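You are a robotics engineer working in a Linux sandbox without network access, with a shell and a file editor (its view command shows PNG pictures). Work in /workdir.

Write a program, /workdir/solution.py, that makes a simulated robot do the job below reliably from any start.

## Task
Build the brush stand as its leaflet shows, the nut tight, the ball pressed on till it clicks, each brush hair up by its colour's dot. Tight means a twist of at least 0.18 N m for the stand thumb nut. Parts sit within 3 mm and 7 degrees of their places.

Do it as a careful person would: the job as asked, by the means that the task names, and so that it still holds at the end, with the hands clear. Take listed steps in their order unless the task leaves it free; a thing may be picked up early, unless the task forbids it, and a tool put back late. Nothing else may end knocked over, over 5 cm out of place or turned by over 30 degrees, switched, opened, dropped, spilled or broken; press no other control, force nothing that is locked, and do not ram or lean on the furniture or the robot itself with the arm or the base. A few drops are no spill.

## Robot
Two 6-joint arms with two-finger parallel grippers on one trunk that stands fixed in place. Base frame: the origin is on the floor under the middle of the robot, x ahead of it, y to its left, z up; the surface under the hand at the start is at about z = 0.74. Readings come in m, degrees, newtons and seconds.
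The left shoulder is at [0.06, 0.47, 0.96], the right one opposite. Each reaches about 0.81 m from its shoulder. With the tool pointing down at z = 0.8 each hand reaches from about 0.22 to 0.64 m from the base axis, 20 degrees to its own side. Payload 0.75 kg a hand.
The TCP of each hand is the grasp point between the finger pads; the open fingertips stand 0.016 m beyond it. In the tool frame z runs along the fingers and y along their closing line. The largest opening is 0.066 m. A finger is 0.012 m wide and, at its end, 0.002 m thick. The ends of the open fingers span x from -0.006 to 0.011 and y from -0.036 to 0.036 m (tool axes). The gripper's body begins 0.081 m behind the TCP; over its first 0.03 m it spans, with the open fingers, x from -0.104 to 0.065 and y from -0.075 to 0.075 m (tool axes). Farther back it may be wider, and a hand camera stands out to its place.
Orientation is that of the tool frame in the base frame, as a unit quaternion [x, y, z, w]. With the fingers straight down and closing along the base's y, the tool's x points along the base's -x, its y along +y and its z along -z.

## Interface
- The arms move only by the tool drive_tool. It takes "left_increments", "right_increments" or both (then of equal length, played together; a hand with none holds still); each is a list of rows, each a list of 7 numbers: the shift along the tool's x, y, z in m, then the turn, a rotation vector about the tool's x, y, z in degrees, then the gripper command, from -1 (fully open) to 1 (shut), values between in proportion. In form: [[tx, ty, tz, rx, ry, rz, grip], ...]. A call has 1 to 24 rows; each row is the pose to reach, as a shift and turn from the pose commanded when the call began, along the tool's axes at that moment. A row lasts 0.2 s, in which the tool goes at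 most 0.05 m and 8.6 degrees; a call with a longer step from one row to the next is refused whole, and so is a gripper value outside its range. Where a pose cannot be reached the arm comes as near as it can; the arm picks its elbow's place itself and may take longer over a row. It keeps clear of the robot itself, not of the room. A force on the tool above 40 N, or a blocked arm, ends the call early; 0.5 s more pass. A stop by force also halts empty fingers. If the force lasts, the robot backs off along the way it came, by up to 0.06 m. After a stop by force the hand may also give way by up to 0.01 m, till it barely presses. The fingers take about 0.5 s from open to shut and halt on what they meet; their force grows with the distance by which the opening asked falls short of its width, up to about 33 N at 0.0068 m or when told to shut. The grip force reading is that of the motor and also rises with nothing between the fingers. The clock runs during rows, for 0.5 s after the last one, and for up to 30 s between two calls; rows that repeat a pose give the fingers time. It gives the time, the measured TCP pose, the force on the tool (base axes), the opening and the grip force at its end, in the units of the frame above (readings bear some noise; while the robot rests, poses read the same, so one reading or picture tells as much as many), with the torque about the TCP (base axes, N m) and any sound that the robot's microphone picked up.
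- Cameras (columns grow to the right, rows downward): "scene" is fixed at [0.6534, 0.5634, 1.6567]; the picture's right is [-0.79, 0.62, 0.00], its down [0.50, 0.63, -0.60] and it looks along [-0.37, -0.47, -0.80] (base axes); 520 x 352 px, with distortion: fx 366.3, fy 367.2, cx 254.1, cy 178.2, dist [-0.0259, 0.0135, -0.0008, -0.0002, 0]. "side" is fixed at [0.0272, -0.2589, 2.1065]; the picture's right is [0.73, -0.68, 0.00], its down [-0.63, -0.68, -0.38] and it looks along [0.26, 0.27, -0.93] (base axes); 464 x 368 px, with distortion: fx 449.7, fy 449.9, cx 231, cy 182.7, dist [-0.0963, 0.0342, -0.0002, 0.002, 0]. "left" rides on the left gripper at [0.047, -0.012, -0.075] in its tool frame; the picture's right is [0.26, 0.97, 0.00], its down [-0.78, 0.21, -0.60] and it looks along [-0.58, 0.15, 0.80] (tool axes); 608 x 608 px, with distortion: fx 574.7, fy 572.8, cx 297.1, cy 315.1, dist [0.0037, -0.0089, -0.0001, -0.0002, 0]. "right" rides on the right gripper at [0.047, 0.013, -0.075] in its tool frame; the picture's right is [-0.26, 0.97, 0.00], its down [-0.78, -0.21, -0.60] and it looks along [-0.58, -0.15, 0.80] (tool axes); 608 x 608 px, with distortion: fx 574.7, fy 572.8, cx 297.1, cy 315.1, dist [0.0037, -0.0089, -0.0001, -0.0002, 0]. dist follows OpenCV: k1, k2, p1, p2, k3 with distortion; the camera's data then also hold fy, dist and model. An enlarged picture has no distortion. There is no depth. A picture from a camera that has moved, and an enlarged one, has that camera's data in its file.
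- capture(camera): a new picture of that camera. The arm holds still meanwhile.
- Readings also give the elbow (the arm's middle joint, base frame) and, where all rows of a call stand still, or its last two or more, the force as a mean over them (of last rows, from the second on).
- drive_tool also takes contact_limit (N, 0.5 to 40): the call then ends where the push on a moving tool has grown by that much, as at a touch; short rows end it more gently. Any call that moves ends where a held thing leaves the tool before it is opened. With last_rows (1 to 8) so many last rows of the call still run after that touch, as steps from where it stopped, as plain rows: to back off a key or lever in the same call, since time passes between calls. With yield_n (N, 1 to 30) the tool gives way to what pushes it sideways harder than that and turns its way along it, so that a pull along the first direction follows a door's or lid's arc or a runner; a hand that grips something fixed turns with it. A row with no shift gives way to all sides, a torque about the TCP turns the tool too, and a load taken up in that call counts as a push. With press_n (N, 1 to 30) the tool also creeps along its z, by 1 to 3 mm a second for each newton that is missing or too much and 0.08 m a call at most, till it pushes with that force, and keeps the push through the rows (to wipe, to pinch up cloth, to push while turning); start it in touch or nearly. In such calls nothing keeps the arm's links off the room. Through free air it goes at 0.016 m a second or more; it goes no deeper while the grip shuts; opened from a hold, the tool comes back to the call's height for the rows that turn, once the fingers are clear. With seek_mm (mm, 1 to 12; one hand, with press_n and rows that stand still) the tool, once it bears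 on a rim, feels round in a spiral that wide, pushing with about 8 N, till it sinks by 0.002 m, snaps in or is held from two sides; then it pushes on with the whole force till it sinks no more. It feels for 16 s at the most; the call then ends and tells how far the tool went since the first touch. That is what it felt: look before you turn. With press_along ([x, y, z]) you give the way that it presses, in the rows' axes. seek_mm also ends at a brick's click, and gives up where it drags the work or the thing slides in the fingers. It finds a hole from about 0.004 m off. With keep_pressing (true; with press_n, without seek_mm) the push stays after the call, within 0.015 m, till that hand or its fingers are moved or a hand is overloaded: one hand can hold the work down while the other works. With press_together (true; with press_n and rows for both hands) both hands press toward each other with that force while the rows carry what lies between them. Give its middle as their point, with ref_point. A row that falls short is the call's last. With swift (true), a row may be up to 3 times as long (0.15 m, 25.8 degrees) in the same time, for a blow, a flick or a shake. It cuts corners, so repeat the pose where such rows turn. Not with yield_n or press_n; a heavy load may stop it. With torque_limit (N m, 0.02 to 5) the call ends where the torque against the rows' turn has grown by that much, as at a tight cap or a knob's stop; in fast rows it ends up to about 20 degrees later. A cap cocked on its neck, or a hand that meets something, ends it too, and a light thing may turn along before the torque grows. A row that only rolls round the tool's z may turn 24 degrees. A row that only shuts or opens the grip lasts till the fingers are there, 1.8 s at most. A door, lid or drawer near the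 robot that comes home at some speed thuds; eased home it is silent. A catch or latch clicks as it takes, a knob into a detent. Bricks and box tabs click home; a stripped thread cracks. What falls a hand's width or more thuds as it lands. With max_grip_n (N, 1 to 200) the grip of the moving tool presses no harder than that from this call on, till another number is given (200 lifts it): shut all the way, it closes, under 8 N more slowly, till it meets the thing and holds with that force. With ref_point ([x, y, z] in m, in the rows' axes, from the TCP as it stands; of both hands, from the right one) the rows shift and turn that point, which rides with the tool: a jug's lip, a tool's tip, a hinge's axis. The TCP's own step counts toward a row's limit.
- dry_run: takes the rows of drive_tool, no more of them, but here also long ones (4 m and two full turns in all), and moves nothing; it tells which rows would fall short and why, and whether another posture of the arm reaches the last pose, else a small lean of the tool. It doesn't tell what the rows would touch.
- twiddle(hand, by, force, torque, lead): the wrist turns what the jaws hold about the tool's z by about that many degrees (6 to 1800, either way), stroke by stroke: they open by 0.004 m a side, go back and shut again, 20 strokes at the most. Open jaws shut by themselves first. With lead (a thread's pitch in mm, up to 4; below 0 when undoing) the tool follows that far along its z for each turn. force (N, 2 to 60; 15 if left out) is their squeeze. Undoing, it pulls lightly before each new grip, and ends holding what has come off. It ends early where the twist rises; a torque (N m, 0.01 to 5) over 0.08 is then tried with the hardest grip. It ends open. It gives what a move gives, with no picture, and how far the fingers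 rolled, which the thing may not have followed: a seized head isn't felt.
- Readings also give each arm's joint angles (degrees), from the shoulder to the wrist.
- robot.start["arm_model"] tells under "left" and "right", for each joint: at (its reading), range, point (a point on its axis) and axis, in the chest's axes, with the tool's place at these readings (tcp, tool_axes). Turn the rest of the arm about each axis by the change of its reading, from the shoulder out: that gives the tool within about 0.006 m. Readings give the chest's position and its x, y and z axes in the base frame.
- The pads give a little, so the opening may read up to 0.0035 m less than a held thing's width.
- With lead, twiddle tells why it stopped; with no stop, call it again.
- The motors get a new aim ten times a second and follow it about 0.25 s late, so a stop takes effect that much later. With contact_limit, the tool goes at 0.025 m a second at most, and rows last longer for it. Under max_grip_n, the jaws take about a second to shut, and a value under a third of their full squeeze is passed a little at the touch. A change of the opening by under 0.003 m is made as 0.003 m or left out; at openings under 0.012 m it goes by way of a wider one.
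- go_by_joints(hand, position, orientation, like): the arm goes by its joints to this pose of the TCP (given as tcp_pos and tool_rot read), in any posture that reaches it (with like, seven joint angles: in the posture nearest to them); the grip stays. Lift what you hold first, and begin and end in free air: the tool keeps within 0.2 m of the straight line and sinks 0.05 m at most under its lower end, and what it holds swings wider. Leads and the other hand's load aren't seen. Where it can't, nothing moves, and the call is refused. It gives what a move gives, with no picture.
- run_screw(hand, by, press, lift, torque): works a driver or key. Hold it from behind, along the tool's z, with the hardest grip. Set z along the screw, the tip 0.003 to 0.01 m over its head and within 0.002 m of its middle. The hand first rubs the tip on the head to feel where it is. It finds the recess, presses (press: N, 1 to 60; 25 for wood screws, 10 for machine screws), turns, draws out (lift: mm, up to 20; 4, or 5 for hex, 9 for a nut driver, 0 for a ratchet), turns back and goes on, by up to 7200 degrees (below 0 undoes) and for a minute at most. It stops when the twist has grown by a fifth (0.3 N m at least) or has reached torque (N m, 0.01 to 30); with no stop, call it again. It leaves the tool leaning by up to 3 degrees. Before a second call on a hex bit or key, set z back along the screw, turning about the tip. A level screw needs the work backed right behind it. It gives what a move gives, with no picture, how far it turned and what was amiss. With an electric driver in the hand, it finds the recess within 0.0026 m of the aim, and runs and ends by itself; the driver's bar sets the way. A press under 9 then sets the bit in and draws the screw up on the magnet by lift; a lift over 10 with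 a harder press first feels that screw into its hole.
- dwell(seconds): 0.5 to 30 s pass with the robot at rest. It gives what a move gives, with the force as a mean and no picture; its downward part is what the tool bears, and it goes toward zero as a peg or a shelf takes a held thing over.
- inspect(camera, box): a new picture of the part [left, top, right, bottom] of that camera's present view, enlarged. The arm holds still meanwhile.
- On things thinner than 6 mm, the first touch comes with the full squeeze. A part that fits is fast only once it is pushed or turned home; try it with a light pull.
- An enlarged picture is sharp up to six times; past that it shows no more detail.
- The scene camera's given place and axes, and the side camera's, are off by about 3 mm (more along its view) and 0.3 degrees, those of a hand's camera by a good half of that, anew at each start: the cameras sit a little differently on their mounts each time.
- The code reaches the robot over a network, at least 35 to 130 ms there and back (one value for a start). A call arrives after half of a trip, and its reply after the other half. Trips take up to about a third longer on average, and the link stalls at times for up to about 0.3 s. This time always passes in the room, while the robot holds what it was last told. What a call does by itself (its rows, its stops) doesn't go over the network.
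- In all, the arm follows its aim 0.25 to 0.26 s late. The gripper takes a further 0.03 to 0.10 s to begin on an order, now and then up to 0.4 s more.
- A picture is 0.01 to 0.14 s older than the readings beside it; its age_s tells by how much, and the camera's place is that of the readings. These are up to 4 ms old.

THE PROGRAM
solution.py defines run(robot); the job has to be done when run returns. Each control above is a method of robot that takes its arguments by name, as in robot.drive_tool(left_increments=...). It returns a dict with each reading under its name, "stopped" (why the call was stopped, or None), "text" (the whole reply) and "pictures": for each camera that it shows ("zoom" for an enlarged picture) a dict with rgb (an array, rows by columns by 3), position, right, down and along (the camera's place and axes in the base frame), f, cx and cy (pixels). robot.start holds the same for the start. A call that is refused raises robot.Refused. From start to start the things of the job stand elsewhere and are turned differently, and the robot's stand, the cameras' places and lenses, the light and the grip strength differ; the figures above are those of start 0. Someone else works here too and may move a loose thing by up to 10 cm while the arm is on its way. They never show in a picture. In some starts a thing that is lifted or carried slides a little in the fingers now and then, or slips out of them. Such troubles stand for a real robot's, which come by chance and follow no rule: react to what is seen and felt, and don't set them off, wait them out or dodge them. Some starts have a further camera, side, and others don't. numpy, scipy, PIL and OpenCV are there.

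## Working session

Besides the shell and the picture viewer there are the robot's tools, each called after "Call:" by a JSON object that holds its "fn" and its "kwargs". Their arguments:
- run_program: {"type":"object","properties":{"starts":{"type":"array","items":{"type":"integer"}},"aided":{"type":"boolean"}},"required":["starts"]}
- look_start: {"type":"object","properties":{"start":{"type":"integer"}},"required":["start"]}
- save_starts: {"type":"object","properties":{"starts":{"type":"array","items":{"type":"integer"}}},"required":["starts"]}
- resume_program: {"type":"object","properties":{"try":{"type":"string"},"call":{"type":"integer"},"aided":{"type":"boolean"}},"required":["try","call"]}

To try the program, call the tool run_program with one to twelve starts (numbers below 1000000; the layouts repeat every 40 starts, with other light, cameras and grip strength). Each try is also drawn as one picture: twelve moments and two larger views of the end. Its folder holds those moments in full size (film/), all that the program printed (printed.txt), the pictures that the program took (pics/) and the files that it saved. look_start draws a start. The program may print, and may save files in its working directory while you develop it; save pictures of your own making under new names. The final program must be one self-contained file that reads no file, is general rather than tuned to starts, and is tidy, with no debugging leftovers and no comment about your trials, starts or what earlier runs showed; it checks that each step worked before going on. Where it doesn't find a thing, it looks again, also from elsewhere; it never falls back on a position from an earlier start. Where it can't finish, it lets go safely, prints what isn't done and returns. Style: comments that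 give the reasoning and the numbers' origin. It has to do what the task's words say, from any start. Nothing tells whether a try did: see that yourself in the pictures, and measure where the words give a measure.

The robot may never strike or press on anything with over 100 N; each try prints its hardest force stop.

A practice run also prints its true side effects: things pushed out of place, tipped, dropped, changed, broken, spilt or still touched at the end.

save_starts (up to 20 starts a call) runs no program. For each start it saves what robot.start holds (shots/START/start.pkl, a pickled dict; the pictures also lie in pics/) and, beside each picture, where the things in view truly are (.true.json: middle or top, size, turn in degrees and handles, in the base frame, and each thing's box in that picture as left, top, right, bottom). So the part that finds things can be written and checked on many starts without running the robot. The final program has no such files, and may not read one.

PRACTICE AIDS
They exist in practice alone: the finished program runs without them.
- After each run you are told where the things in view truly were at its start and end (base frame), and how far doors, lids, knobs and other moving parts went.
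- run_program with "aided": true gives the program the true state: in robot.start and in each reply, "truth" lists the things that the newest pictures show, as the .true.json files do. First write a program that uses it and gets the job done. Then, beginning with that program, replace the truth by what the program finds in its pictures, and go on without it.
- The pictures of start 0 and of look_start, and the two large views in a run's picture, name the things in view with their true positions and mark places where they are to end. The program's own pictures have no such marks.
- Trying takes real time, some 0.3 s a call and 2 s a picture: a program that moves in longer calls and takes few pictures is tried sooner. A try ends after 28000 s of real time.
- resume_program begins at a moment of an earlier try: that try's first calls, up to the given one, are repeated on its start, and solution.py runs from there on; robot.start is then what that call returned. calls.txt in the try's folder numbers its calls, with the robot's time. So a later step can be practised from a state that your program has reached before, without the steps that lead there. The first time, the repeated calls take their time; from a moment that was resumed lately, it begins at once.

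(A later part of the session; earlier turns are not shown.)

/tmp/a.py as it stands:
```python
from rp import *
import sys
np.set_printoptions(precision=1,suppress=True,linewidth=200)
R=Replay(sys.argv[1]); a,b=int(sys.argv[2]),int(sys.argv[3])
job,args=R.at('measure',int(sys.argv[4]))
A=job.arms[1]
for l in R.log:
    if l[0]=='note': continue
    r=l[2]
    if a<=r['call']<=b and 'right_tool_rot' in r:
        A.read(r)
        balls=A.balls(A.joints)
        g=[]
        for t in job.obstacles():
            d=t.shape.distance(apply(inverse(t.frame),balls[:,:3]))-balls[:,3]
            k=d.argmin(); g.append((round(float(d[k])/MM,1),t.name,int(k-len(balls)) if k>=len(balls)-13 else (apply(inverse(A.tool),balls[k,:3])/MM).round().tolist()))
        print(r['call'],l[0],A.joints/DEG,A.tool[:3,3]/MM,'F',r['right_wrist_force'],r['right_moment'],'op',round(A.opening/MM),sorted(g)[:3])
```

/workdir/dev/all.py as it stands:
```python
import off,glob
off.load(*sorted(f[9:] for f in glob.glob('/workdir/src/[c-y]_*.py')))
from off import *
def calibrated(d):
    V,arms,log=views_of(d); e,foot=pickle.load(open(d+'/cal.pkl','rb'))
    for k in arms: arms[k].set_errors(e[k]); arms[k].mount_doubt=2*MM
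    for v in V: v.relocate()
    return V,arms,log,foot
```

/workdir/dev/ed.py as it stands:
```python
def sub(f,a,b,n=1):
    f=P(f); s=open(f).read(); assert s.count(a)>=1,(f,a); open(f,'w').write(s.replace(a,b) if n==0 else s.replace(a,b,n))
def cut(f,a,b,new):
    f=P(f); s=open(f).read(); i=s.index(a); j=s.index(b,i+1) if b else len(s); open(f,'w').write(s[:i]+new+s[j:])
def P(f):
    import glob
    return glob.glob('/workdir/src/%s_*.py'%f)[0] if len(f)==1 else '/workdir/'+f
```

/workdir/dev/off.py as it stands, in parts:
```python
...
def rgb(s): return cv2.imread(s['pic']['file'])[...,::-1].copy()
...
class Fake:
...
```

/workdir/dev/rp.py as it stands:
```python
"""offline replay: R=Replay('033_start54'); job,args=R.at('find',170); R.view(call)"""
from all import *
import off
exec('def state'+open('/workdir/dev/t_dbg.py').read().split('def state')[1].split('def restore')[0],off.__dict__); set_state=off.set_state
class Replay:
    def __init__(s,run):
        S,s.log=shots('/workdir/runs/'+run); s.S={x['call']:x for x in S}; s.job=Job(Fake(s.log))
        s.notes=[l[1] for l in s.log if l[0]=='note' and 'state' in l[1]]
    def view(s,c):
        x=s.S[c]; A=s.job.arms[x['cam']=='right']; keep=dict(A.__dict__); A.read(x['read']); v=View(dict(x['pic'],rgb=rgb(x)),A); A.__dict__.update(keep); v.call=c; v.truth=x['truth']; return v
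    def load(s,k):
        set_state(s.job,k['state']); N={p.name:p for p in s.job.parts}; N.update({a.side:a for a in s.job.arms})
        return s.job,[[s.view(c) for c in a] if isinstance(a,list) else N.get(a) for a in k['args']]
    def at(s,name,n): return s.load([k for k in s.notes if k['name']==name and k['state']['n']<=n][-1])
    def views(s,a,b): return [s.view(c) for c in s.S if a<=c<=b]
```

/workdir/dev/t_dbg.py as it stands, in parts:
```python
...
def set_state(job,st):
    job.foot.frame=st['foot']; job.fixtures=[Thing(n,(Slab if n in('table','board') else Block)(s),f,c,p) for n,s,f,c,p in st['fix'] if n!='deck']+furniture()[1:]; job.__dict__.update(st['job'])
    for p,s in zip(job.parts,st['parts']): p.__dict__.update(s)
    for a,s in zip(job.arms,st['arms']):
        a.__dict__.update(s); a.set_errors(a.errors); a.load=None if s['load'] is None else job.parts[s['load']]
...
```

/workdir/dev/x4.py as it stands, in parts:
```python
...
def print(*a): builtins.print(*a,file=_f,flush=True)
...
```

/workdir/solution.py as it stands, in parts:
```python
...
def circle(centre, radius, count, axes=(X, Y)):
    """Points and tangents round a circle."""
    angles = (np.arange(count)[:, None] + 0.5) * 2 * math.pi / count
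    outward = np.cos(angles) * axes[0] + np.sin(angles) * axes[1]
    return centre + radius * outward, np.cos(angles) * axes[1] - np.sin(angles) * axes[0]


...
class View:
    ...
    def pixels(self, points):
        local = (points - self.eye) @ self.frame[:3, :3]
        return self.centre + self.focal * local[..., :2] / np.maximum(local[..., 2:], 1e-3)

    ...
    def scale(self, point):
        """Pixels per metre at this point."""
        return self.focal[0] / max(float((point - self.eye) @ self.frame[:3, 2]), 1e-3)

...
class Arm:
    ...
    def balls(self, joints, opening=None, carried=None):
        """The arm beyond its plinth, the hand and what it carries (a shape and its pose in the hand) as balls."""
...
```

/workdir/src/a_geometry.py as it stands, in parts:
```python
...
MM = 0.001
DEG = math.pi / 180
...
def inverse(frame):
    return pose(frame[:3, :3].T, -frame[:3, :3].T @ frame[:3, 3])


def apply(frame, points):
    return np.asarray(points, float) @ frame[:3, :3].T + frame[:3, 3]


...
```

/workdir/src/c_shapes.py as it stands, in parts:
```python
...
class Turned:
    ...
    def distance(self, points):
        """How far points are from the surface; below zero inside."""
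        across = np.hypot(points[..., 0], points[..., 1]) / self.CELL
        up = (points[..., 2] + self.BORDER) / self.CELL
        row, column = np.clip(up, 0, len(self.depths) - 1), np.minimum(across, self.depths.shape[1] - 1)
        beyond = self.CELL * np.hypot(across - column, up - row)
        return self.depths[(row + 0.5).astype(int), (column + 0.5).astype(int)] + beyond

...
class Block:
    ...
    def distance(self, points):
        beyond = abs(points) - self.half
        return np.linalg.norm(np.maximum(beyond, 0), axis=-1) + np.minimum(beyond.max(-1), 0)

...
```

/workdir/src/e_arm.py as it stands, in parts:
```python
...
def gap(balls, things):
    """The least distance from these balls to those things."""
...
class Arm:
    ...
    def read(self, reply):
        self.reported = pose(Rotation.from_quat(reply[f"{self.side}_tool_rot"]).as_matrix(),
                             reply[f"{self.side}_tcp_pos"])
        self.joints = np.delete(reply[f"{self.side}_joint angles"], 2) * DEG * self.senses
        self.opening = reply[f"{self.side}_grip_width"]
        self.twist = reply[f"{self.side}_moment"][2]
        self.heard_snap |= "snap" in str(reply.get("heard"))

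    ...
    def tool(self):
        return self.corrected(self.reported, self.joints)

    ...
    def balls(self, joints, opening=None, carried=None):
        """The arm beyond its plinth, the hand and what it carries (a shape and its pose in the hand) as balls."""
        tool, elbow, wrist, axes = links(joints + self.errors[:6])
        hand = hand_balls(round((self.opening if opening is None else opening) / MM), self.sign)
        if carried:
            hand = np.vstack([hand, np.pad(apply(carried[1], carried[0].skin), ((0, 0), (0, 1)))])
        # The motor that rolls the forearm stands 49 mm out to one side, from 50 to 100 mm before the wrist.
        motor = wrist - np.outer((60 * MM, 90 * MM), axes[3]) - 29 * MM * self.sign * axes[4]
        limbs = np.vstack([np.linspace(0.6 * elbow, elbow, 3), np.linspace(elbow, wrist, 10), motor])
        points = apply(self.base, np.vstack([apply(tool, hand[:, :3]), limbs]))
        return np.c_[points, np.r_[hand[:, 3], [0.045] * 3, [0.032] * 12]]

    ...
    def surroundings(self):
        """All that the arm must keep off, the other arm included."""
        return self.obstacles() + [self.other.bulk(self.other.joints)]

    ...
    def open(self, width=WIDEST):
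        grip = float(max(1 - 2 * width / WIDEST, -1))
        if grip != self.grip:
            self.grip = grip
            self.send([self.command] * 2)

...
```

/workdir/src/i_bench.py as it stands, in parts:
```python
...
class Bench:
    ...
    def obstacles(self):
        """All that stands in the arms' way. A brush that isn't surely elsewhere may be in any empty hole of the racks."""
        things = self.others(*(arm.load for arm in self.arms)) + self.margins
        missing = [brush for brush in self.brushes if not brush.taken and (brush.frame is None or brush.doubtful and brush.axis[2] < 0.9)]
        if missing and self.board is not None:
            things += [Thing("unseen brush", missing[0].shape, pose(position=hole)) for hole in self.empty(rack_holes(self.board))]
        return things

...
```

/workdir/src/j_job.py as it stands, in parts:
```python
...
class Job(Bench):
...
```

Call:
{"fn": "run_program", "kwargs": {"starts": [0], "aided": true}}

```text
start 0: the program ran to its end; ended at 94 s after 38 calls; force stops 0; side effects: none; picture: runs/063_start0/film.png
truly, at the start (base frame, m): brush stand foot middle [0.472, 0.039, 0.825], turned -89.0 degrees; drip dish middle [0.373, 0.189, 0.76], turned 91.0 degrees; short sleeve middle [0.62, 0.163, 0.752], turned 92.0 degrees; socket disc middle [0.31, 0.404, 0.763], turned -130.0 degrees; long sleeve middle [0.587, 0.251, 0.769], turned -87.0 degrees; guide disc middle [0.467, 0.333, 0.761], turned 151.0 degrees; fibre washer middle [0.331, 0.082, 0.761], turned -89.0 degrees; red-handled brush middle [0.477, -0.187, 0.847], turned -89.0 degrees; orange-handled brush middle [0.388, -0.247, 0.847], turned -89.0 degrees; yellow-handled brush middle [0.476, -0.3, 0.847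], turned -89.0 degrees; green-handled brush middle [0.386, -0.135, 0.847], turned -89.0 degrees; blue-handled brush middle [0.388, -0.299, 0.847], turned -89.0 degrees; purple-handled brush middle [0.476, -0.134, 0.847], turned -89.0 degrees; black-handled brush middle [0.387, -0.191, 0.847], turned -89.0 degrees; white-handled brush middle [0.475, -0.244, 0.847], turned -89.0 degrees; stand thumb nut middle [0.332, 0.017, 0.759], turned -89.0 degrees
truly, at the end (base frame, m): brush stand foot middle [0.472, 0.039, 0.825], turned -89.0 degrees; drip dish middle [0.373, 0.189, 0.76], turned 91.0 degrees; short sleeve middle [0.62, 0.163, 0.752], turned 92.0 degrees; socket disc middle [0.31, 0.404, 0.763], turned -130.0 degrees; long sleeve middle [0.587, 0.251, 0.769], turned -87.0 degrees; guide disc middle [0.467, 0.333, 0.761], turned 151.0 degrees; fibre washer middle [0.331, 0.082, 0.761], turned -89.0 degrees; red-handled brush middle [0.477, -0.187, 0.847], turned -89.0 degrees; orange-handled brush middle [0.388, -0.247, 0.847], turned -89.0 degrees; yellow-handled brush middle [0.476, -0.3, 0.847], turned -89.0 degrees; green-handled brush middle [0.386, -0.135, 0.847], turned -89.0 degrees; blue-handled brush middle [0.388, -0.299, 0.847], turned -89.0 degrees; purple-handled brush middle [0.476, -0.134, 0.847], turned -89.0 degrees; black-handled brush middle [0.387, -0.191, 0.847], turned -89.0 degrees; white-handled brush middle [0.475, -0.244, 0.847], turned -89.0 degrees; stand thumb nut middle [0.332, 0.017, 0.759], turned -89.0 degrees
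```

```bash
cd /workdir; cp solution_v2.py solution.py; cat runs/063_*/out.txt; cat > /tmp/b.py <<'E'
from rp import *
R=Replay('063_start0')
ims=[]
for l in R.log:
    if l[0]=='note' and 'shot' in l[1]:
        A=R.job.arms[l[1]['side']=='right']
        v=R.view(l[1]['shot']); im=v.rgb.copy(); im=(255*(im/255.)**0.6).astype(np.uint8)
        B=A.balls(l[1]['joints'])
        for k,b in enumerate(B):
            p=v.pixels(b[:3]); r=b[3]*v.scale(b[:3])
            if b[3]>0.02: cv2.circle(im,tuple(p.round().astype(int).tolist()),int(r),(255,0,0) if k<len(B)-2 else (0,200,0),1)
        ims.append(im[:330])
while len(ims)<6: ims.append(0*ims[0])
cv2.imwrite('/tmp/m.png',np.vstack([np.hstack(ims[:3]),np.hstack(ims[3:])])[...,::-1])
E
./py /tmp/b.py
```

```text
(no output)
```

View /tmp/m.png

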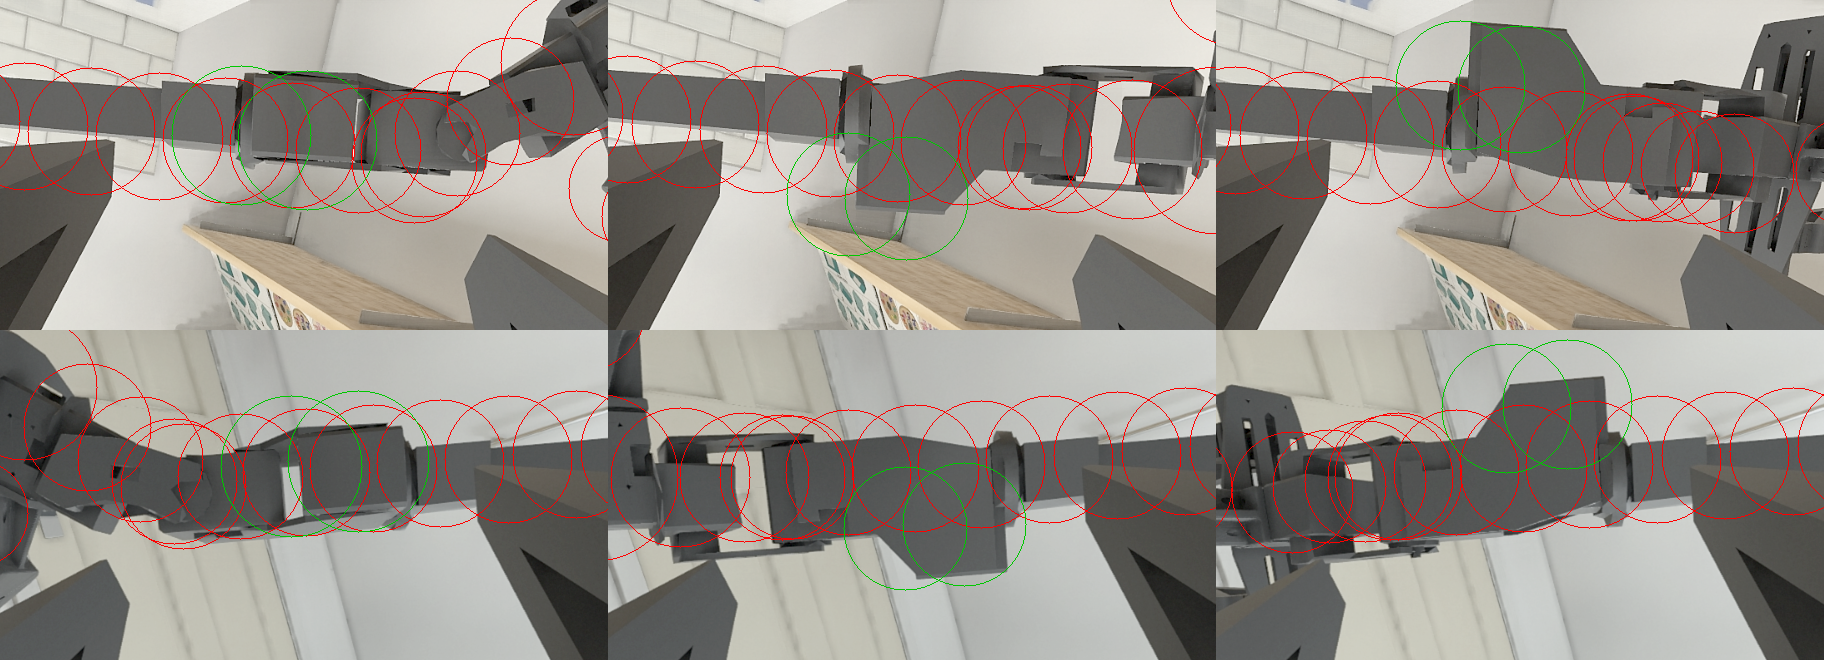

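```bash
cd /workdir; cat > /tmp/e.py <<'E'
from ed import *
sub('e','''        # The motor that rolls the forearm stands 49 mm out to one side, from 50 to 100 mm before the wrist.
        motor = wrist - np.outer((60 * MM, 90 * MM), axes[3]) - 29 * MM * self.sign * axes[4]
''','''        # The housing of the motor that rolls the forearm stands 49 mm out to one side, and tapers towards the wrist.
        motor = wrist - MM * np.array([(90, 29), (60, 29), (28, 14)]) @ (axes[3], self.sign * axes[4])
''')
sub('e','[0.045] * 3, [0.032] * 12]]','[0.045] * 3, [0.032] * 10, [0.03] * 3]]')
E
./py /tmp/e.py; sed -i 's/len(balls)-13/len(balls)-16/' /tmp/a.py; ./py /tmp/a.py 060_start4020 88 96 92 | cut -c1-20,100-; grep -l "arm back\|STOPPED" runs/0[45]*/out.txt; grep "arm back\|STOPPED" runs/05*/out.txt runs/04[4-9]*/out.txt | cut -c1-200; cat dev/mc3.py
```

```text
88 drive_tool [  43..16, 0.3, -0.13] op 48 [(5.0, 'green brush', [-90.0, 0.0, -112.0]), (5.6, 'purple brush', [0.0, 0.0, -150.0]), (31.9, 'red brush', [-11.0, 64.0, -86.0])]
90 drive_tool [  43.0.21, -0.02, 0.01] op 38 [(4.6, 'green brush', [-89.0, 0.0, -112.0]), (5.0, 'purple brush', [0.0, 0.0, -150.0]), (31.8, 'red brush', [-10.0, 64.0, -86.0])]
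91 drive_tool [  43. [0.18, -0.27, 0.15] op 38 [(-1.4, 'green brush', -3), (9.5, 'ball', [2.0, -19.0, 16.0]), (10.0, 'purple brush', [-0.0, 0.0, -180.0])]
93 drive_tool [  43. [0.34, -0.13, 0.12] op 38 [(-5.5, 'green brush', -3), (4.9, 'ball', [-3.0, 18.0, 15.0]), (15.4, 'purple brush', -5)]
94 dwell [  43.3   61, -0.1, 0.1] op 38 [(-6.4, 'green brush', -3), (4.1, 'ball', [-3.0, 19.0, 16.0]), (15.1, 'black brush', -8)]
95 dwell [  43.3   66, -0.13, 0.09] op 38 [(-6.4, 'green brush', -3), (4.1, 'ball', [-3.0, 19.0, 16.0]), (15.1, 'black brush', -8)]
96 drive_tool [  44.[-0.15, 0.3, -0.13] op 38 [(9.8, 'purple brush', [-11.0, 48.0, -86.0]), (11.1, 'green brush', [-90.0, -0.0, -112.0]), (30.3, 'ball', [-3.0, -19.0, 16.0])]
runs/040_start18/out.txt
runs/040_start24/out.txt
runs/040_start42/out.txt
runs/040_start47/out.txt
runs/041_start82/out.txt
runs/041_start84/out.txt
runs/041_start93/out.txt
runs/041_start94/out.txt
runs/044_start94/out.txt
runs/045_start85/out.txt
runs/045_start86/out.txt
runs/045_start94/out.txt
runs/046_start122/out.txt
runs/046_start124/out.txt
runs/046_start127/out.txt
runs/046_start128/out.txt
runs/047_start125/out.txt
runs/047_start136/out.txt
runs/047_start167/out.txt
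runs/048_start137/out.txt
runs/048_start139/out.txt
runs/048_start140/out.txt
runs/048_start144/out.txt
runs/049_start150/out.txt
runs/052_start185/out.txt
runs/052_start189/out.txt
runs/052_start190/out.txt
runs/053_start235/out.txt
runs/053_start237/out.txt
runs/054_start247/out.txt
runs/054_start265/out.txt
runs/054_start269/out.txt
runs/054_start271/out.txt
runs/052_start185/out.txt:[94] STOPPED drive_tool stopped in row 5 (right hand): the force on the tool passed its limit at 49 N (the readings are from after the stop); the commanded pose is now the me
runs/052_start185/out.txt:[113] STOPPED drive_tool stopped in row 6 (right hand): the force on the tool passed its limit at 40 N (the readings are from after the stop); the commanded pose is now the m
runs/052_start185/out.txt:[148] STOPPED drive_tool stopped in row 7 (left hand): the held thing left the tool; the commanded pose is now the measured one
runs/052_start189/out.txt:[862] STOPPED drive_tool stopped in row 5 (right hand): the force on the tool passed its limit at 40 N (the readings are from after the stop); the commanded pose is now the m
runs/052_start190/out.txt:[139] STOPPED drive_tool stopped in row 7 (left hand): the held thing left the tool; the commanded pose is now the measured one
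runs/053_start235/out.txt:[394] TROUBLE in lower : something holds the right arm back []
runs/053_start235/out.txt:[397] STOPPED drive_tool stopped in row 1 (right hand): the force on the tool changed by as much as was asked; the commanded pose now lies on the row's line, as far along as 
runs/053_start237/out.txt:[95] STOPPED drive_tool stopped in row 6 (left hand): the held thing left the tool; the commanded pose is now the measured one
runs/053_start237/out.txt:[118] STOPPED drive_tool stopped in row 7 (left hand): the held thing left the tool; the commanded pose is now the measured one
runs/054_start247/out.txt:[1092] TROUBLE in let_go : something holds the right arm back []
runs/054_start265/out.txt:[925] TROUBLE in home_in : something holds the right arm back []
runs/054_start269/out.txt:[204] STOPPED drive_tool stopped in row 7 (left hand): the held thing left the tool; the commanded pose is now the measured one
runs/054_start269/out.txt:[931] TROUBLE in let_go : something holds the left arm back []
runs/054_start271/out.txt:[881] TROUBLE in let_go : something holds the left arm back []
runs/044_start94/out.txt:[327] STOPPED drive_tool stopped in row 9 (left hand): the force on the tool changed by as much as was asked; the commanded pose now lies on the row's line, as far along as th
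runs/044_start94/out.txt:[469] STOPPED drive_tool stopped in row 6 (left hand): the held thing left the tool; the commanded pose is now the measured one
runs/045_start85/out.txt:[2557] STOPPED drive_tool stopped in row 2 (left hand): the force on the tool changed by as much as was asked; the commanded pose now lies on the row's line, as far along as t
runs/045_start86/out.txt:[130] STOPPED drive_tool stopped in row 5 (left hand): the held thing left the tool; the commanded pose is now the measured one
runs/045_start94/out.txt:[201] STOPPED drive_tool stopped in row 5 (left hand): the held thing left the tool; the commanded pose is now the measured one
runs/046_start122/out.txt:[812] STOPPED drive_tool stopped in row 5 (left hand): the force on the tool passed its limit at 40 N (the readings are from after the stop); the commanded pose is now the me
runs/046_start124/out.txt:[221] STOPPED drive_tool stopped in row 7 (left hand): the held thing left the tool; the commanded pose is now the measured one
runs/046_start124/out.txt:[249] STOPPED drive_tool stopped in row 11 (left hand): the held thing left the tool; the commanded pose is now the measured one
runs/046_start127/out.txt:[276] STOPPED drive_tool stopped in row 5 (left hand): the held thing left the tool; the commanded pose is now the measured one
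runs/046_start128/out.txt:[385] STOPPED drive_tool stopped in row 5 (left hand): the held thing left the tool; the commanded pose is now the measured one
runs/047_start125/out.txt:[226] STOPPED drive_tool stopped in row 7 (left hand): the force on the tool changed by as much as was asked; the commanded pose now lies on the row's line, as far along as t
runs/047_start136/out.txt:[282] STOPPED drive_tool stopped in row 24 (right hand): the arm was blocked; the commanded pose is now the measured one
runs/047_start167/out.txt:[357] STOPPED drive_tool stopped in row 7 (left hand): the held thing left the tool; the commanded pose is now the measured one
runs/048_start137/out.txt:[388] STOPPED drive_tool stopped in row 8 (right hand): the held thing left the tool; the commanded pose is now the measured one
runs/048_start137/out.txt:[444] STOPPED drive_tool stopped in row 9 (left hand): the force on the tool changed by as much as was asked; the commanded pose now lies on the row's line, as far along as t
runs/048_start137/out.txt:[977] STOPPED drive_tool stopped in row 6 (left hand): the held thing left the tool; the commanded pose is now the measured one
runs/048_start139/out.txt:[427] STOPPED drive_tool stopped in row 6 (left hand): the held thing left the tool; the commanded pose is now the measured one
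runs/048_start139/out.txt:[680] STOPPED drive_tool stopped in row 5 (right hand): the held thing left the tool; the commanded pose is now the measured one
runs/048_start140/out.txt:[182] STOPPED drive_tool stopped in row 2 (right hand): the force on the tool changed by as much as was asked; the commanded pose now lies on the row's line, as far along as 
runs/048_start144/out.txt:[353] STOPPED drive_tool stopped in row 4 (left hand): the held thing left the tool; the commanded pose is now the measured one
runs/048_start144/out.txt:[971] STOPPED drive_tool stopped in row 7 (right hand): the held thing left the tool; the commanded pose is now the measured one
runs/048_start144/out.txt:[1095] STOPPED drive_tool stopped in row 5 (left hand): the held thing left the tool; the commanded pose is now the measured one
runs/049_start150/out.txt:[430] STOPPED drive_tool stopped in row 4 (left hand): the held thing left the tool; the commanded pose is now the measured one
"""the brush phase, with routes, without a robot"""
from mc import *
def go(arm,j,log,what):
    t=time.time(); r=arm.route(j); dt=time.time()-t
    if r is None: log.append('NOROUTE:'+what)
    elif dt>4: log.append('slow%.0f:%s'%(dt,what))
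    arm.joints=arm.aim=j
def rm(s): return 1e3*min(gap(s.arm.balls(j,s.opening),[t for t in s.things if not t.close]) for j in [s.joints]+[s.joints+(e-s.joints)*k for e in(s.above,s.behind) for k in(.33,.66,1)])
for n in eval(sys.argv[1]):
    job=make(n); upto(job,None); log=[]; t0=time.time()
    for a in job.arms: a.travel=lambda j,a=a:go(a,j,log,'travel'); a.open=lambda *x,a=a:setattr(a,'opening',x[0] if x else .066)
    def carry(a,b):
        A,p=a.arm,a.part; A.other.park(); A.open(a.opening+.01); go(A,a.behind,log,'in'); A.open(.009); A.joints=a.above; A.load,A.in_hand=p,inverse(a.hold)
        go(A,b.above,log,'carry'); goal=b.frame
        try: job.post_watcher(b,goal[:3,3]+headroom(p,goal,job.obstacles())*Z)
        except Trouble: log.append('NOWATCH')
        A.load=None; A.open(b.opening); A.joints=b.behind; p.frame=shifted(b.frame,-p.drop*Z*(b.frame[2,2]>.9))
        log.append('%s:%s%d%s%s'%(p.name[:3],A.side[0],a.grip.slant,'s'*a.grip.shallow,'' if job.in_place(p) else 'H' if p.axis[2]>.9 else 'LIE')+'!%.0f'%max(a.strain,b.strain)*bool(max(a.strain,b.strain)>4)+'(%.0f,%.0f)'%(rm(a),rm(b))*bool(min(rm(a),rm(b))<6))
    job.carry=carry; job.locate=lambda p:0; job.recover=job.take_stock=job.review=lambda:0
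    job.fit_brushes()
    print(n,'%.0fs'%(time.time()-t0),*log,*['LEFT '+b.name for b in job.brushes if not b.fitted],flush=True)
```

```bash
cd /workdir; cat > /tmp/c.py <<'E'
from rp import *
import sys
np.set_printoptions(precision=0,suppress=True,linewidth=200)
for run,c,side in (('052_start185',94,1),('052_start185',113,1),('052_start189',862,1),('053_start235',394,1),('054_start247',1092,1),('054_start265',925,1),('054_start269',931,0),('054_start271',881,0)):
  try:
    R=Replay(run)
    k=[k for k in R.notes if k['state']['n']<c][-1]
    job,args=R.load(k); A=job.arms[side]
    print('==',run,c,[(k['name'],k['state']['n']) for k in R.notes if k['state']['n']<c][-4:], A.load and A.load.name)
    for l in R.log:
        if l[0]=='note': continue
        r=l[2]
        if c-2<=r['call']<=c and 'right_tool_rot' in r:
            for a in job.arms: a.read(r)
            balls=A.balls(A.joints); g=[]
            for t in A.surroundings():
                d=t.shape.distance(apply(inverse(t.frame),balls[:,:3]))-balls[:,3]
                k=d.argmin(); g.append((round(float(d[k])/MM,1),t.name,int(k-len(balls)) if k>=len(balls)-16 else (apply(inverse(A.tool),balls[k,:3])/MM).round().astype(int).tolist()))
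            print(r['call'],A.joints/DEG,A.tool[:3,3]/MM,'op',round(A.opening/MM),sorted(g,key=first)[:3])
  except Exception as e: print(run,'ERR',repr(e))
E
./py /tmp/c.py; cat dev/mc.py dev/mc2.py
```

```text
== 052_start185 94 [('pick', 87), ('approach', 87), ('measure', 90), ('measure', 93)] None
92 [37. 58. 39.  2. 80. 55.] [ 533. -110.  826.] op 38 [(-5.0, 'purple brush', [-38, 0, -114]), (6.7, 'black brush', [7, -64, -86]), (10.8, 'green brush', [54, 13, -82])]
94 [37. 58. 40.  2. 79. 55.] [ 534. -109.  827.] op 38 [(-4.5, 'purple brush', [-38, 0, -114]), (6.8, 'black brush', [7, -64, -86]), (10.8, 'green brush', [54, 13, -82])]
== 052_start185 113 [('plan', 107), ('pick', 107), ('approach', 107), ('measure', 111)] None
112 [  37.   50.   52.    2.   71. -150.] [ 527. -115.  849.] op 38 [(-1.9, 'purple brush', [54, 13, -82]), (6.9, 'green brush', [-38, 0, -114]), (10.0, 'red brush', [30, 44, -55])]
113 [  37.   50.   52.    2.   68. -150.] [ 532. -106.  851.] op 38 [(-5.5, 'purple brush', [54, 13, -82]), (3.9, 'green brush', [-38, 0, -114]), (11.8, 'red brush', [7, 64, -86])]
== 052_start189 862 [('place', 837), ('hover', 838), ('watch', 839), ('watch', 842)] ball
860 [ 67.  52.  83. -42.  90. -40.] [ 331. -163.  773.] op 22 [(-7.1, 'table', [-90, 0, -112]), (9.3, 'board', [-3, -14, 16]), (23.0, 'near rack', [-11, -64, -86])]
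861 [ 68.  52.  83. -42.  90. -38.] [ 327. -165.  774.] op 22 [(-7.1, 'table', [-90, 0, -113]), (10.6, 'board', [-3, 13, 16]), (22.3, "deck's margin", -1)]
862 [ 68.  52.  83. -42.  90. -39.] [ 331. -163.  773.] op 22 [(-7.4, 'table', [-90, 0, -112]), (9.3, 'board', [-3, -14, 16]), (23.3, "deck's margin", -1)]
== 053_start235 394 [('watch', 373), ('watch', 376), ('watch', 393), ('lower', 393)] washer
392 [ 64.  46. 112.   1. -43.  -2.] [323.  17. 768.] op 21 [(-1.8, 'table', [54, 13, -82]), (-0.1, "washer's rest", [20, -20, -24]), (0.4, "deck's margin", -1)]
394 [ 64.  46. 112.   1. -44.  -2.] [324.  20. 767.] op 21 [(-4.4, 'table', [54, 13, -82]), (-1.4, "deck's margin", -1), (-1.3, "washer's rest", [20, -25, -24])]
== 054_start247 1092 [('measure', 1083), ('place', 1086), ('recover', 1088), ('let_go', 1090)] purple brush
1090 [ 54.  34.  61. -48.  65.  78.] [ 512.  -65. 1019.] op 0 [(64.3, 'plinth', -16), (79.4, 'white brush', [9, 3, 16]), (91.1, 'black brush', [17, 11, -11])]
1091 [ 54.  34.  61. -48.  65.  78.] [ 512.  -65. 1019.] op 18 [(64.3, 'plinth', -16), (70.8, 'white brush', [9, 12, 16]), (82.5, 'black brush', [17, 20, -11])]
1092 [ 58.  28.  62. -49.  69.  78.] [ 477.  -63. 1069.] op 18 [(74.1, 'plinth', -16), (106.2, 'white brush', [8, 12, 16]), (110.6, 'black brush', [8, 12, 16])]
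== 054_start265 925 [('put_down', 917), ('place', 917), ('hover', 920), ('watch', 921)] ball
923 [47. 49. 67.  2. 66. 11.] [415. -81. 783.] op 23 [(-6.8, 'green brush', [-11, -65, -86]), (14.8, 'board', [-3, -15, 16]), (21.3, 'black brush', [7, -65, -86])]
924 [47. 49. 67.  2. 68. 10.] [413. -81. 786.] op 23 [(-6.6, 'green brush', [-11, -64, -86]), (17.2, 'board', [-3, -14, 16]), (21.8, 'black brush', [7, -64, -86])]
925 [47. 49. 67.  2. 67. 12.] [415. -80. 783.] op 23 [(-7.0, 'green brush', [-11, -64, -86]), (14.8, 'board', [-3, -14, 16]), (22.2, 'black brush', [7, -64, -86])]
== 054_start269 931 [('measure', 923), ('place', 926), ('recover', 928), ('let_go', 929)] black brush
929 [-64.  35.  59.  54.  72. -81.] [ 454.   14. 1038.] op 0 [(62.0, 'plinth', -16), (105.5, 'green brush', [54, -13, -82]), (110.7, 'purple brush', [9, -3, 16])]
930 [-64.  35.  59.  53.  72. -81.] [ 454.   13. 1037.] op 18 [(62.0, 'plinth', -16), (105.3, 'purple brush', [8, -12, 16]), (105.8, 'green brush', [54, -13, -82])]
931 [-68.  28.  61.  54.  76. -81.] [ 415.   17. 1088.] op 18 [(72.1, 'plinth', -16), (152.4, 'green brush', [8, -12, 16]), (161.3, 'purple brush', [8, -12, 16])]
== 054_start271 881 [('measure', 873), ('place', 876), ('recover', 878), ('let_go', 879)] black brush
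879 [-60.  32.  63.  37.  49. -60.] [ 455.  -30. 1022.] op 0 [(67.5, 'plinth', -16), (75.3, 'green brush', [8, 3, 16]), (82.0, 'purple brush', [8, 3, 16])]
880 [-60.  32.  63.  37.  49. -60.] [ 456.  -30. 1022.] op 18 [(67.4, 'plinth', -16), (75.0, 'green brush', [9, 9, 16]), (79.8, 'purple brush', [9, 11, 16])]
881 [-63.  24.  68.  38.  52. -62.] [ 422.  -14. 1075.] op 18 [(81.9, 'plinth', -16), (116.8, 'green brush', [8, -9, 15]), (144.5, 'purple brush', [8, 12, 15])]
"""planning without a robot: job=make(n)"""
from p1 import *
def make(n):
    arms,foot,P=world(n)
    job=Job(arms[0].robot); job.foot.frame=foot.frame; job.board=foot.frame@pose(position=(-.03,0,0))
    job.fixtures=furniture()+board_fixtures(job.board)+true_fixtures(foot.frame)[-1:]
    for p,q in zip(job.parts,P): p.frame=q.frame
    for a in job.arms: a.joints=a.aim=a.reach(pose(tool_axes(0,0),a.shoulder+(.2,0,.12)))
    return job
def upto(job,part):
    for p in job.stack:
        if p is part: break
        p.frame=job.place_of(p); p.fitted=p.close=True
def scatter(job,p,rng,lean,box):
    p.frame=None; O=job.others()
    while 1:
        spot=ground(job.foot.frame[:3,3]+rng.uniform(*box),O); fr=resting(p.shape,about_z(rng.uniform(0,6.28))@about_y(lean),spot)
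        if spot[2]<MAT+.001 and gap(np.pad(apply(fr,p.shape.skin),((0,0),(0,1))),O)>-.0003: p.frame=fr; return
def down(job,a):
    arm,p=a.arm,a.part; h=inverse(a.hold); keep=dict(arm.__dict__); got=[]
    if p is not job.ball: h=centred(p.shape,swing(h[:3,2],h[:3,2]*(1,0,1))@h[:3,:3],apply(h,p.shape.middle)*(1,0,1))
    arm.load,arm.in_hand,arm.joints,arm.reported=p,h,a.joints,arm.nominal(a.joints); arm.other.park=lambda:0; job.place=lambda e,az:got.append(e); job.taken_from=p.frame
    try: job.put_down(arm)
    except Trouble: got=[None]
    arm.__dict__.update(keep); return got[0]
def solve(job,p):
    out=[]
    def do(a,b=None):
        if b is None:
            b=down(job,a); out.append('LAST%.0f/%.0f'%(np.arcsin(a.hold[2,1])/DEG,a.strain+a.crowding))
            if b is None: return out.append('NODOWN')
        q=a.part; q.frame=b.frame; out.append('%s%s%d%s%s>%.0f'%('' if q is p else q.name[:3]+':',a.arm.side[0],a.grip.slant,'s'*a.grip.shallow,'@%.0f'%(a.grip.floor*1e3)*bool(a.grip.floor!=q.floor),between(q.axis,Z)/DEG))
    for k in range(6):
        if m:=job.plan(p): do(*m)
        else:
            try: m,B=job.blockers(p)
            except Trouble: return out+['FAIL']
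            n=len(out); out.append('[%s]'%','.join(b.name[:3] for b in B))
            for b in B:
                if mm:=job.any_move(b,lambda f: not any(s.needs(b,f) for s in m)): b.fitted=False; do(*mm)
            if len(out)==n+1: return out+['FAIL']
        if job.in_place(p): p.fitted=True; return out
    return out+['LOOP']
if __name__=='__main__':
    name,N=sys.argv[1],int(sys.argv[2]); rng=np.random.default_rng(1); ok=0
    for i in range(N):
        n=rng.integers(40); job=make(n); p=rng.choice([p for p in job.parts if name in p.name]); upto(job,p)
        lean=float(sys.argv[3])*DEG if len(sys.argv)>3 else rng.choice(p.rests)
        if p.slender:
            for b in sorted(job.brushes,key=lambda b:-norm(job.place_of(b)[:3,3]-job.arms[1].shoulder)):
                if b is p: break
                b.frame=job.place_of(b); b.fitted=True
        scatter(job,p,rng,lean,((-.2,-.42,0),(.12,.1,0)) if p.slender else ((-.22,-.15,0),(.16,.35,0)))
        at=((p.middle-job.foot.frame[:3,3])*1e3).round().astype(int)[:2]; az=heading(p.axis)/DEG; t=time.time(); r=solve(job,p); good=r[-1] not in('FAIL','LOOP'); ok+=good
        if not good or len(r)>1: print(n,p.name[:6],at,'lean %.0f az %.0f'%(lean/DEG,az),*r,'%.0fs'%(time.time()-t),flush=True)
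    print(name,ok,'of',N)
"""each layout's own parts (and the ball at the sleeves' places)"""
from mc import *
def forward(job,p):
    def handy(frame):
        with job.supposing({o: job.place_of(o) for o in job.stack[:job.stack.index(p)]} | {p: frame}): return len(job.plan(p) or ())==2
    if p in job.stack[3:] and not handy(p.frame) and (m:=job.any_move(p,handy)): p.frame=(m[1] if len(m)>1 else down(job,m[0])).frame; print("  ",len(m),m[0].hold[2,1].round(2),round(m[0].strain+m[0].crowding)); return ['fwd']
    return []
if __name__=='__main__':
  rng=np.random.default_rng(0)
  for n in eval(sys.argv[1]):
    for i in eval(sys.argv[2]):
        job=make(n); p=job.stack[i]
        if i==7:
            q=max(job.stack[1],job.stack[3],key=lambda q:0 if q.frame is None else min(norm(q.middle-a.shoulder) for a in job.arms)); at=np.array({5:(.683,-.082,0),6:(.639,.065,0)}.get(n,q.middle)); q.frame=None
            p.frame=resting(p.shape,about_z(rng.uniform(0,6.28))@about_y(rng.choice(p.rests)),ground(at,job.others()))
        if p.frame is None: continue
        at=p.middle.round(3); l=between(p.axis,Z)/DEG; t=time.time(); r=forward(job,p); upto(job,p); r+=solve(job,p)
        if len(r)>1+(i==7) or 'FAIL' in r: print(n,p.name[:6],at,'lean %.0f'%l,*r,'%.0fs'%(time.time()-t),flush=True)
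```

```bash
cd /workdir; cat > /tmp/d.py <<'E'
from rp import *
import sys,glob,os
for d in sorted(glob.glob('runs/'+sys.argv[1])):
    run=d[5:]
    if not os.path.exists(d+'/log.pkl'): continue
    log=pickle.load(open(d+'/log.pkl','rb')); job=Job(Fake(log)); name=None; out={}; n=0
    for l in log:
        if l[0]=='note':
            if 'state' in l[1]: set_state(job,l[1]['state']); name=l[1]['name']
            continue
        r=l[2]
        if l[0]!='drive_tool' or job.board is None: continue
        for a in job.arms: a.read(r)
        A=job.arms['right_increments' in l[1]]; n+=1
        B=A.balls(A.joints); idx=np.nonzero(B[:,3]>0)[0]
        for t in job.obstacles():
            if t in job.margins: continue
            if gap(B[idx],[t])<0:
                dd=t.shape.distance(apply(inverse(t.frame),B[idx,:3]))-B[idx,3]; k=idx[dd.argmin()]
                key=(t.name,int(k-len(B)) if k>=len(B)-16 else tuple((apply(inverse(A.tool),B[k,:3])/MM/5).round().astype(int)*5),r['call']//40)
                out[key]=min(out.get(key,(0,)),(round(dd.min()/MM,1),r['call'],name))
    print(run,n,*['%s/%s %.1f@%d %s;'%(k[0],np.array(k[1]),*v) for k,v in out.items()],flush=True)
E
(timeout 500 ./py /tmp/d.py '054_*' > /tmp/d1.txt 2>&1 &) ; timeout 500 ./py /tmp/d.py '05[237]_*' 2>&1 | cut -c1-400; sleep 5; cat /tmp/d1.txt | cut -c1-400
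```

```text
052_start152 938
052_start153 893
052_start181 360
052_start185 1107 purple brush/[ -40    0 -115] -5.0@92 measure; purple brush/[ 55  15 -85] -1.7@110 approach; purple brush/[ 55  15 -80] -5.5@113 measure; purple brush/[-10 -50 -85] -0.4@310 measure; green brush/[ -40    0 -115] -2.4@959 measure; green brush/[ -40    0 -115] -1.6@960 measure;
Traceback (most recent call last):
  File "/tmp/d.py", line 22, in <module>
    print(run,n,*['%s/%s %.1f@%d %s;'%(k[0],np.array(k[1]),*v) for k,v in out.items()],flush=True)
                  ~~~~~~~~~~~~~~~~~~~^~~~~~~~~~~~~~~~~~~~~~~~~
TypeError: not enough arguments for format string
054_start245 1053 far rack/[ 55  10 -80] -1.1@886 approach; black brush/-3 -10.0@892 measure;
054_start247 1047 green brush/-3 -3.7@91 measure; purple brush/-5 -0.8@93 measure; green brush/-8 -1.0@94 measure;
054_start252 1099
054_start259 934
054_start264 928
054_start265 1121 purple brush/[-10 -50 -85] -1.1@352 measure; green brush/[ -40    0 -115] -0.2@916 measure; green brush/[ -70    0 -120] -2.3@917 measure; green brush/[-10 -65 -85] -7.2@922 watch;
054_start269 1111
054_start271 1339 foot/-1 -1.9@93 measure;
```

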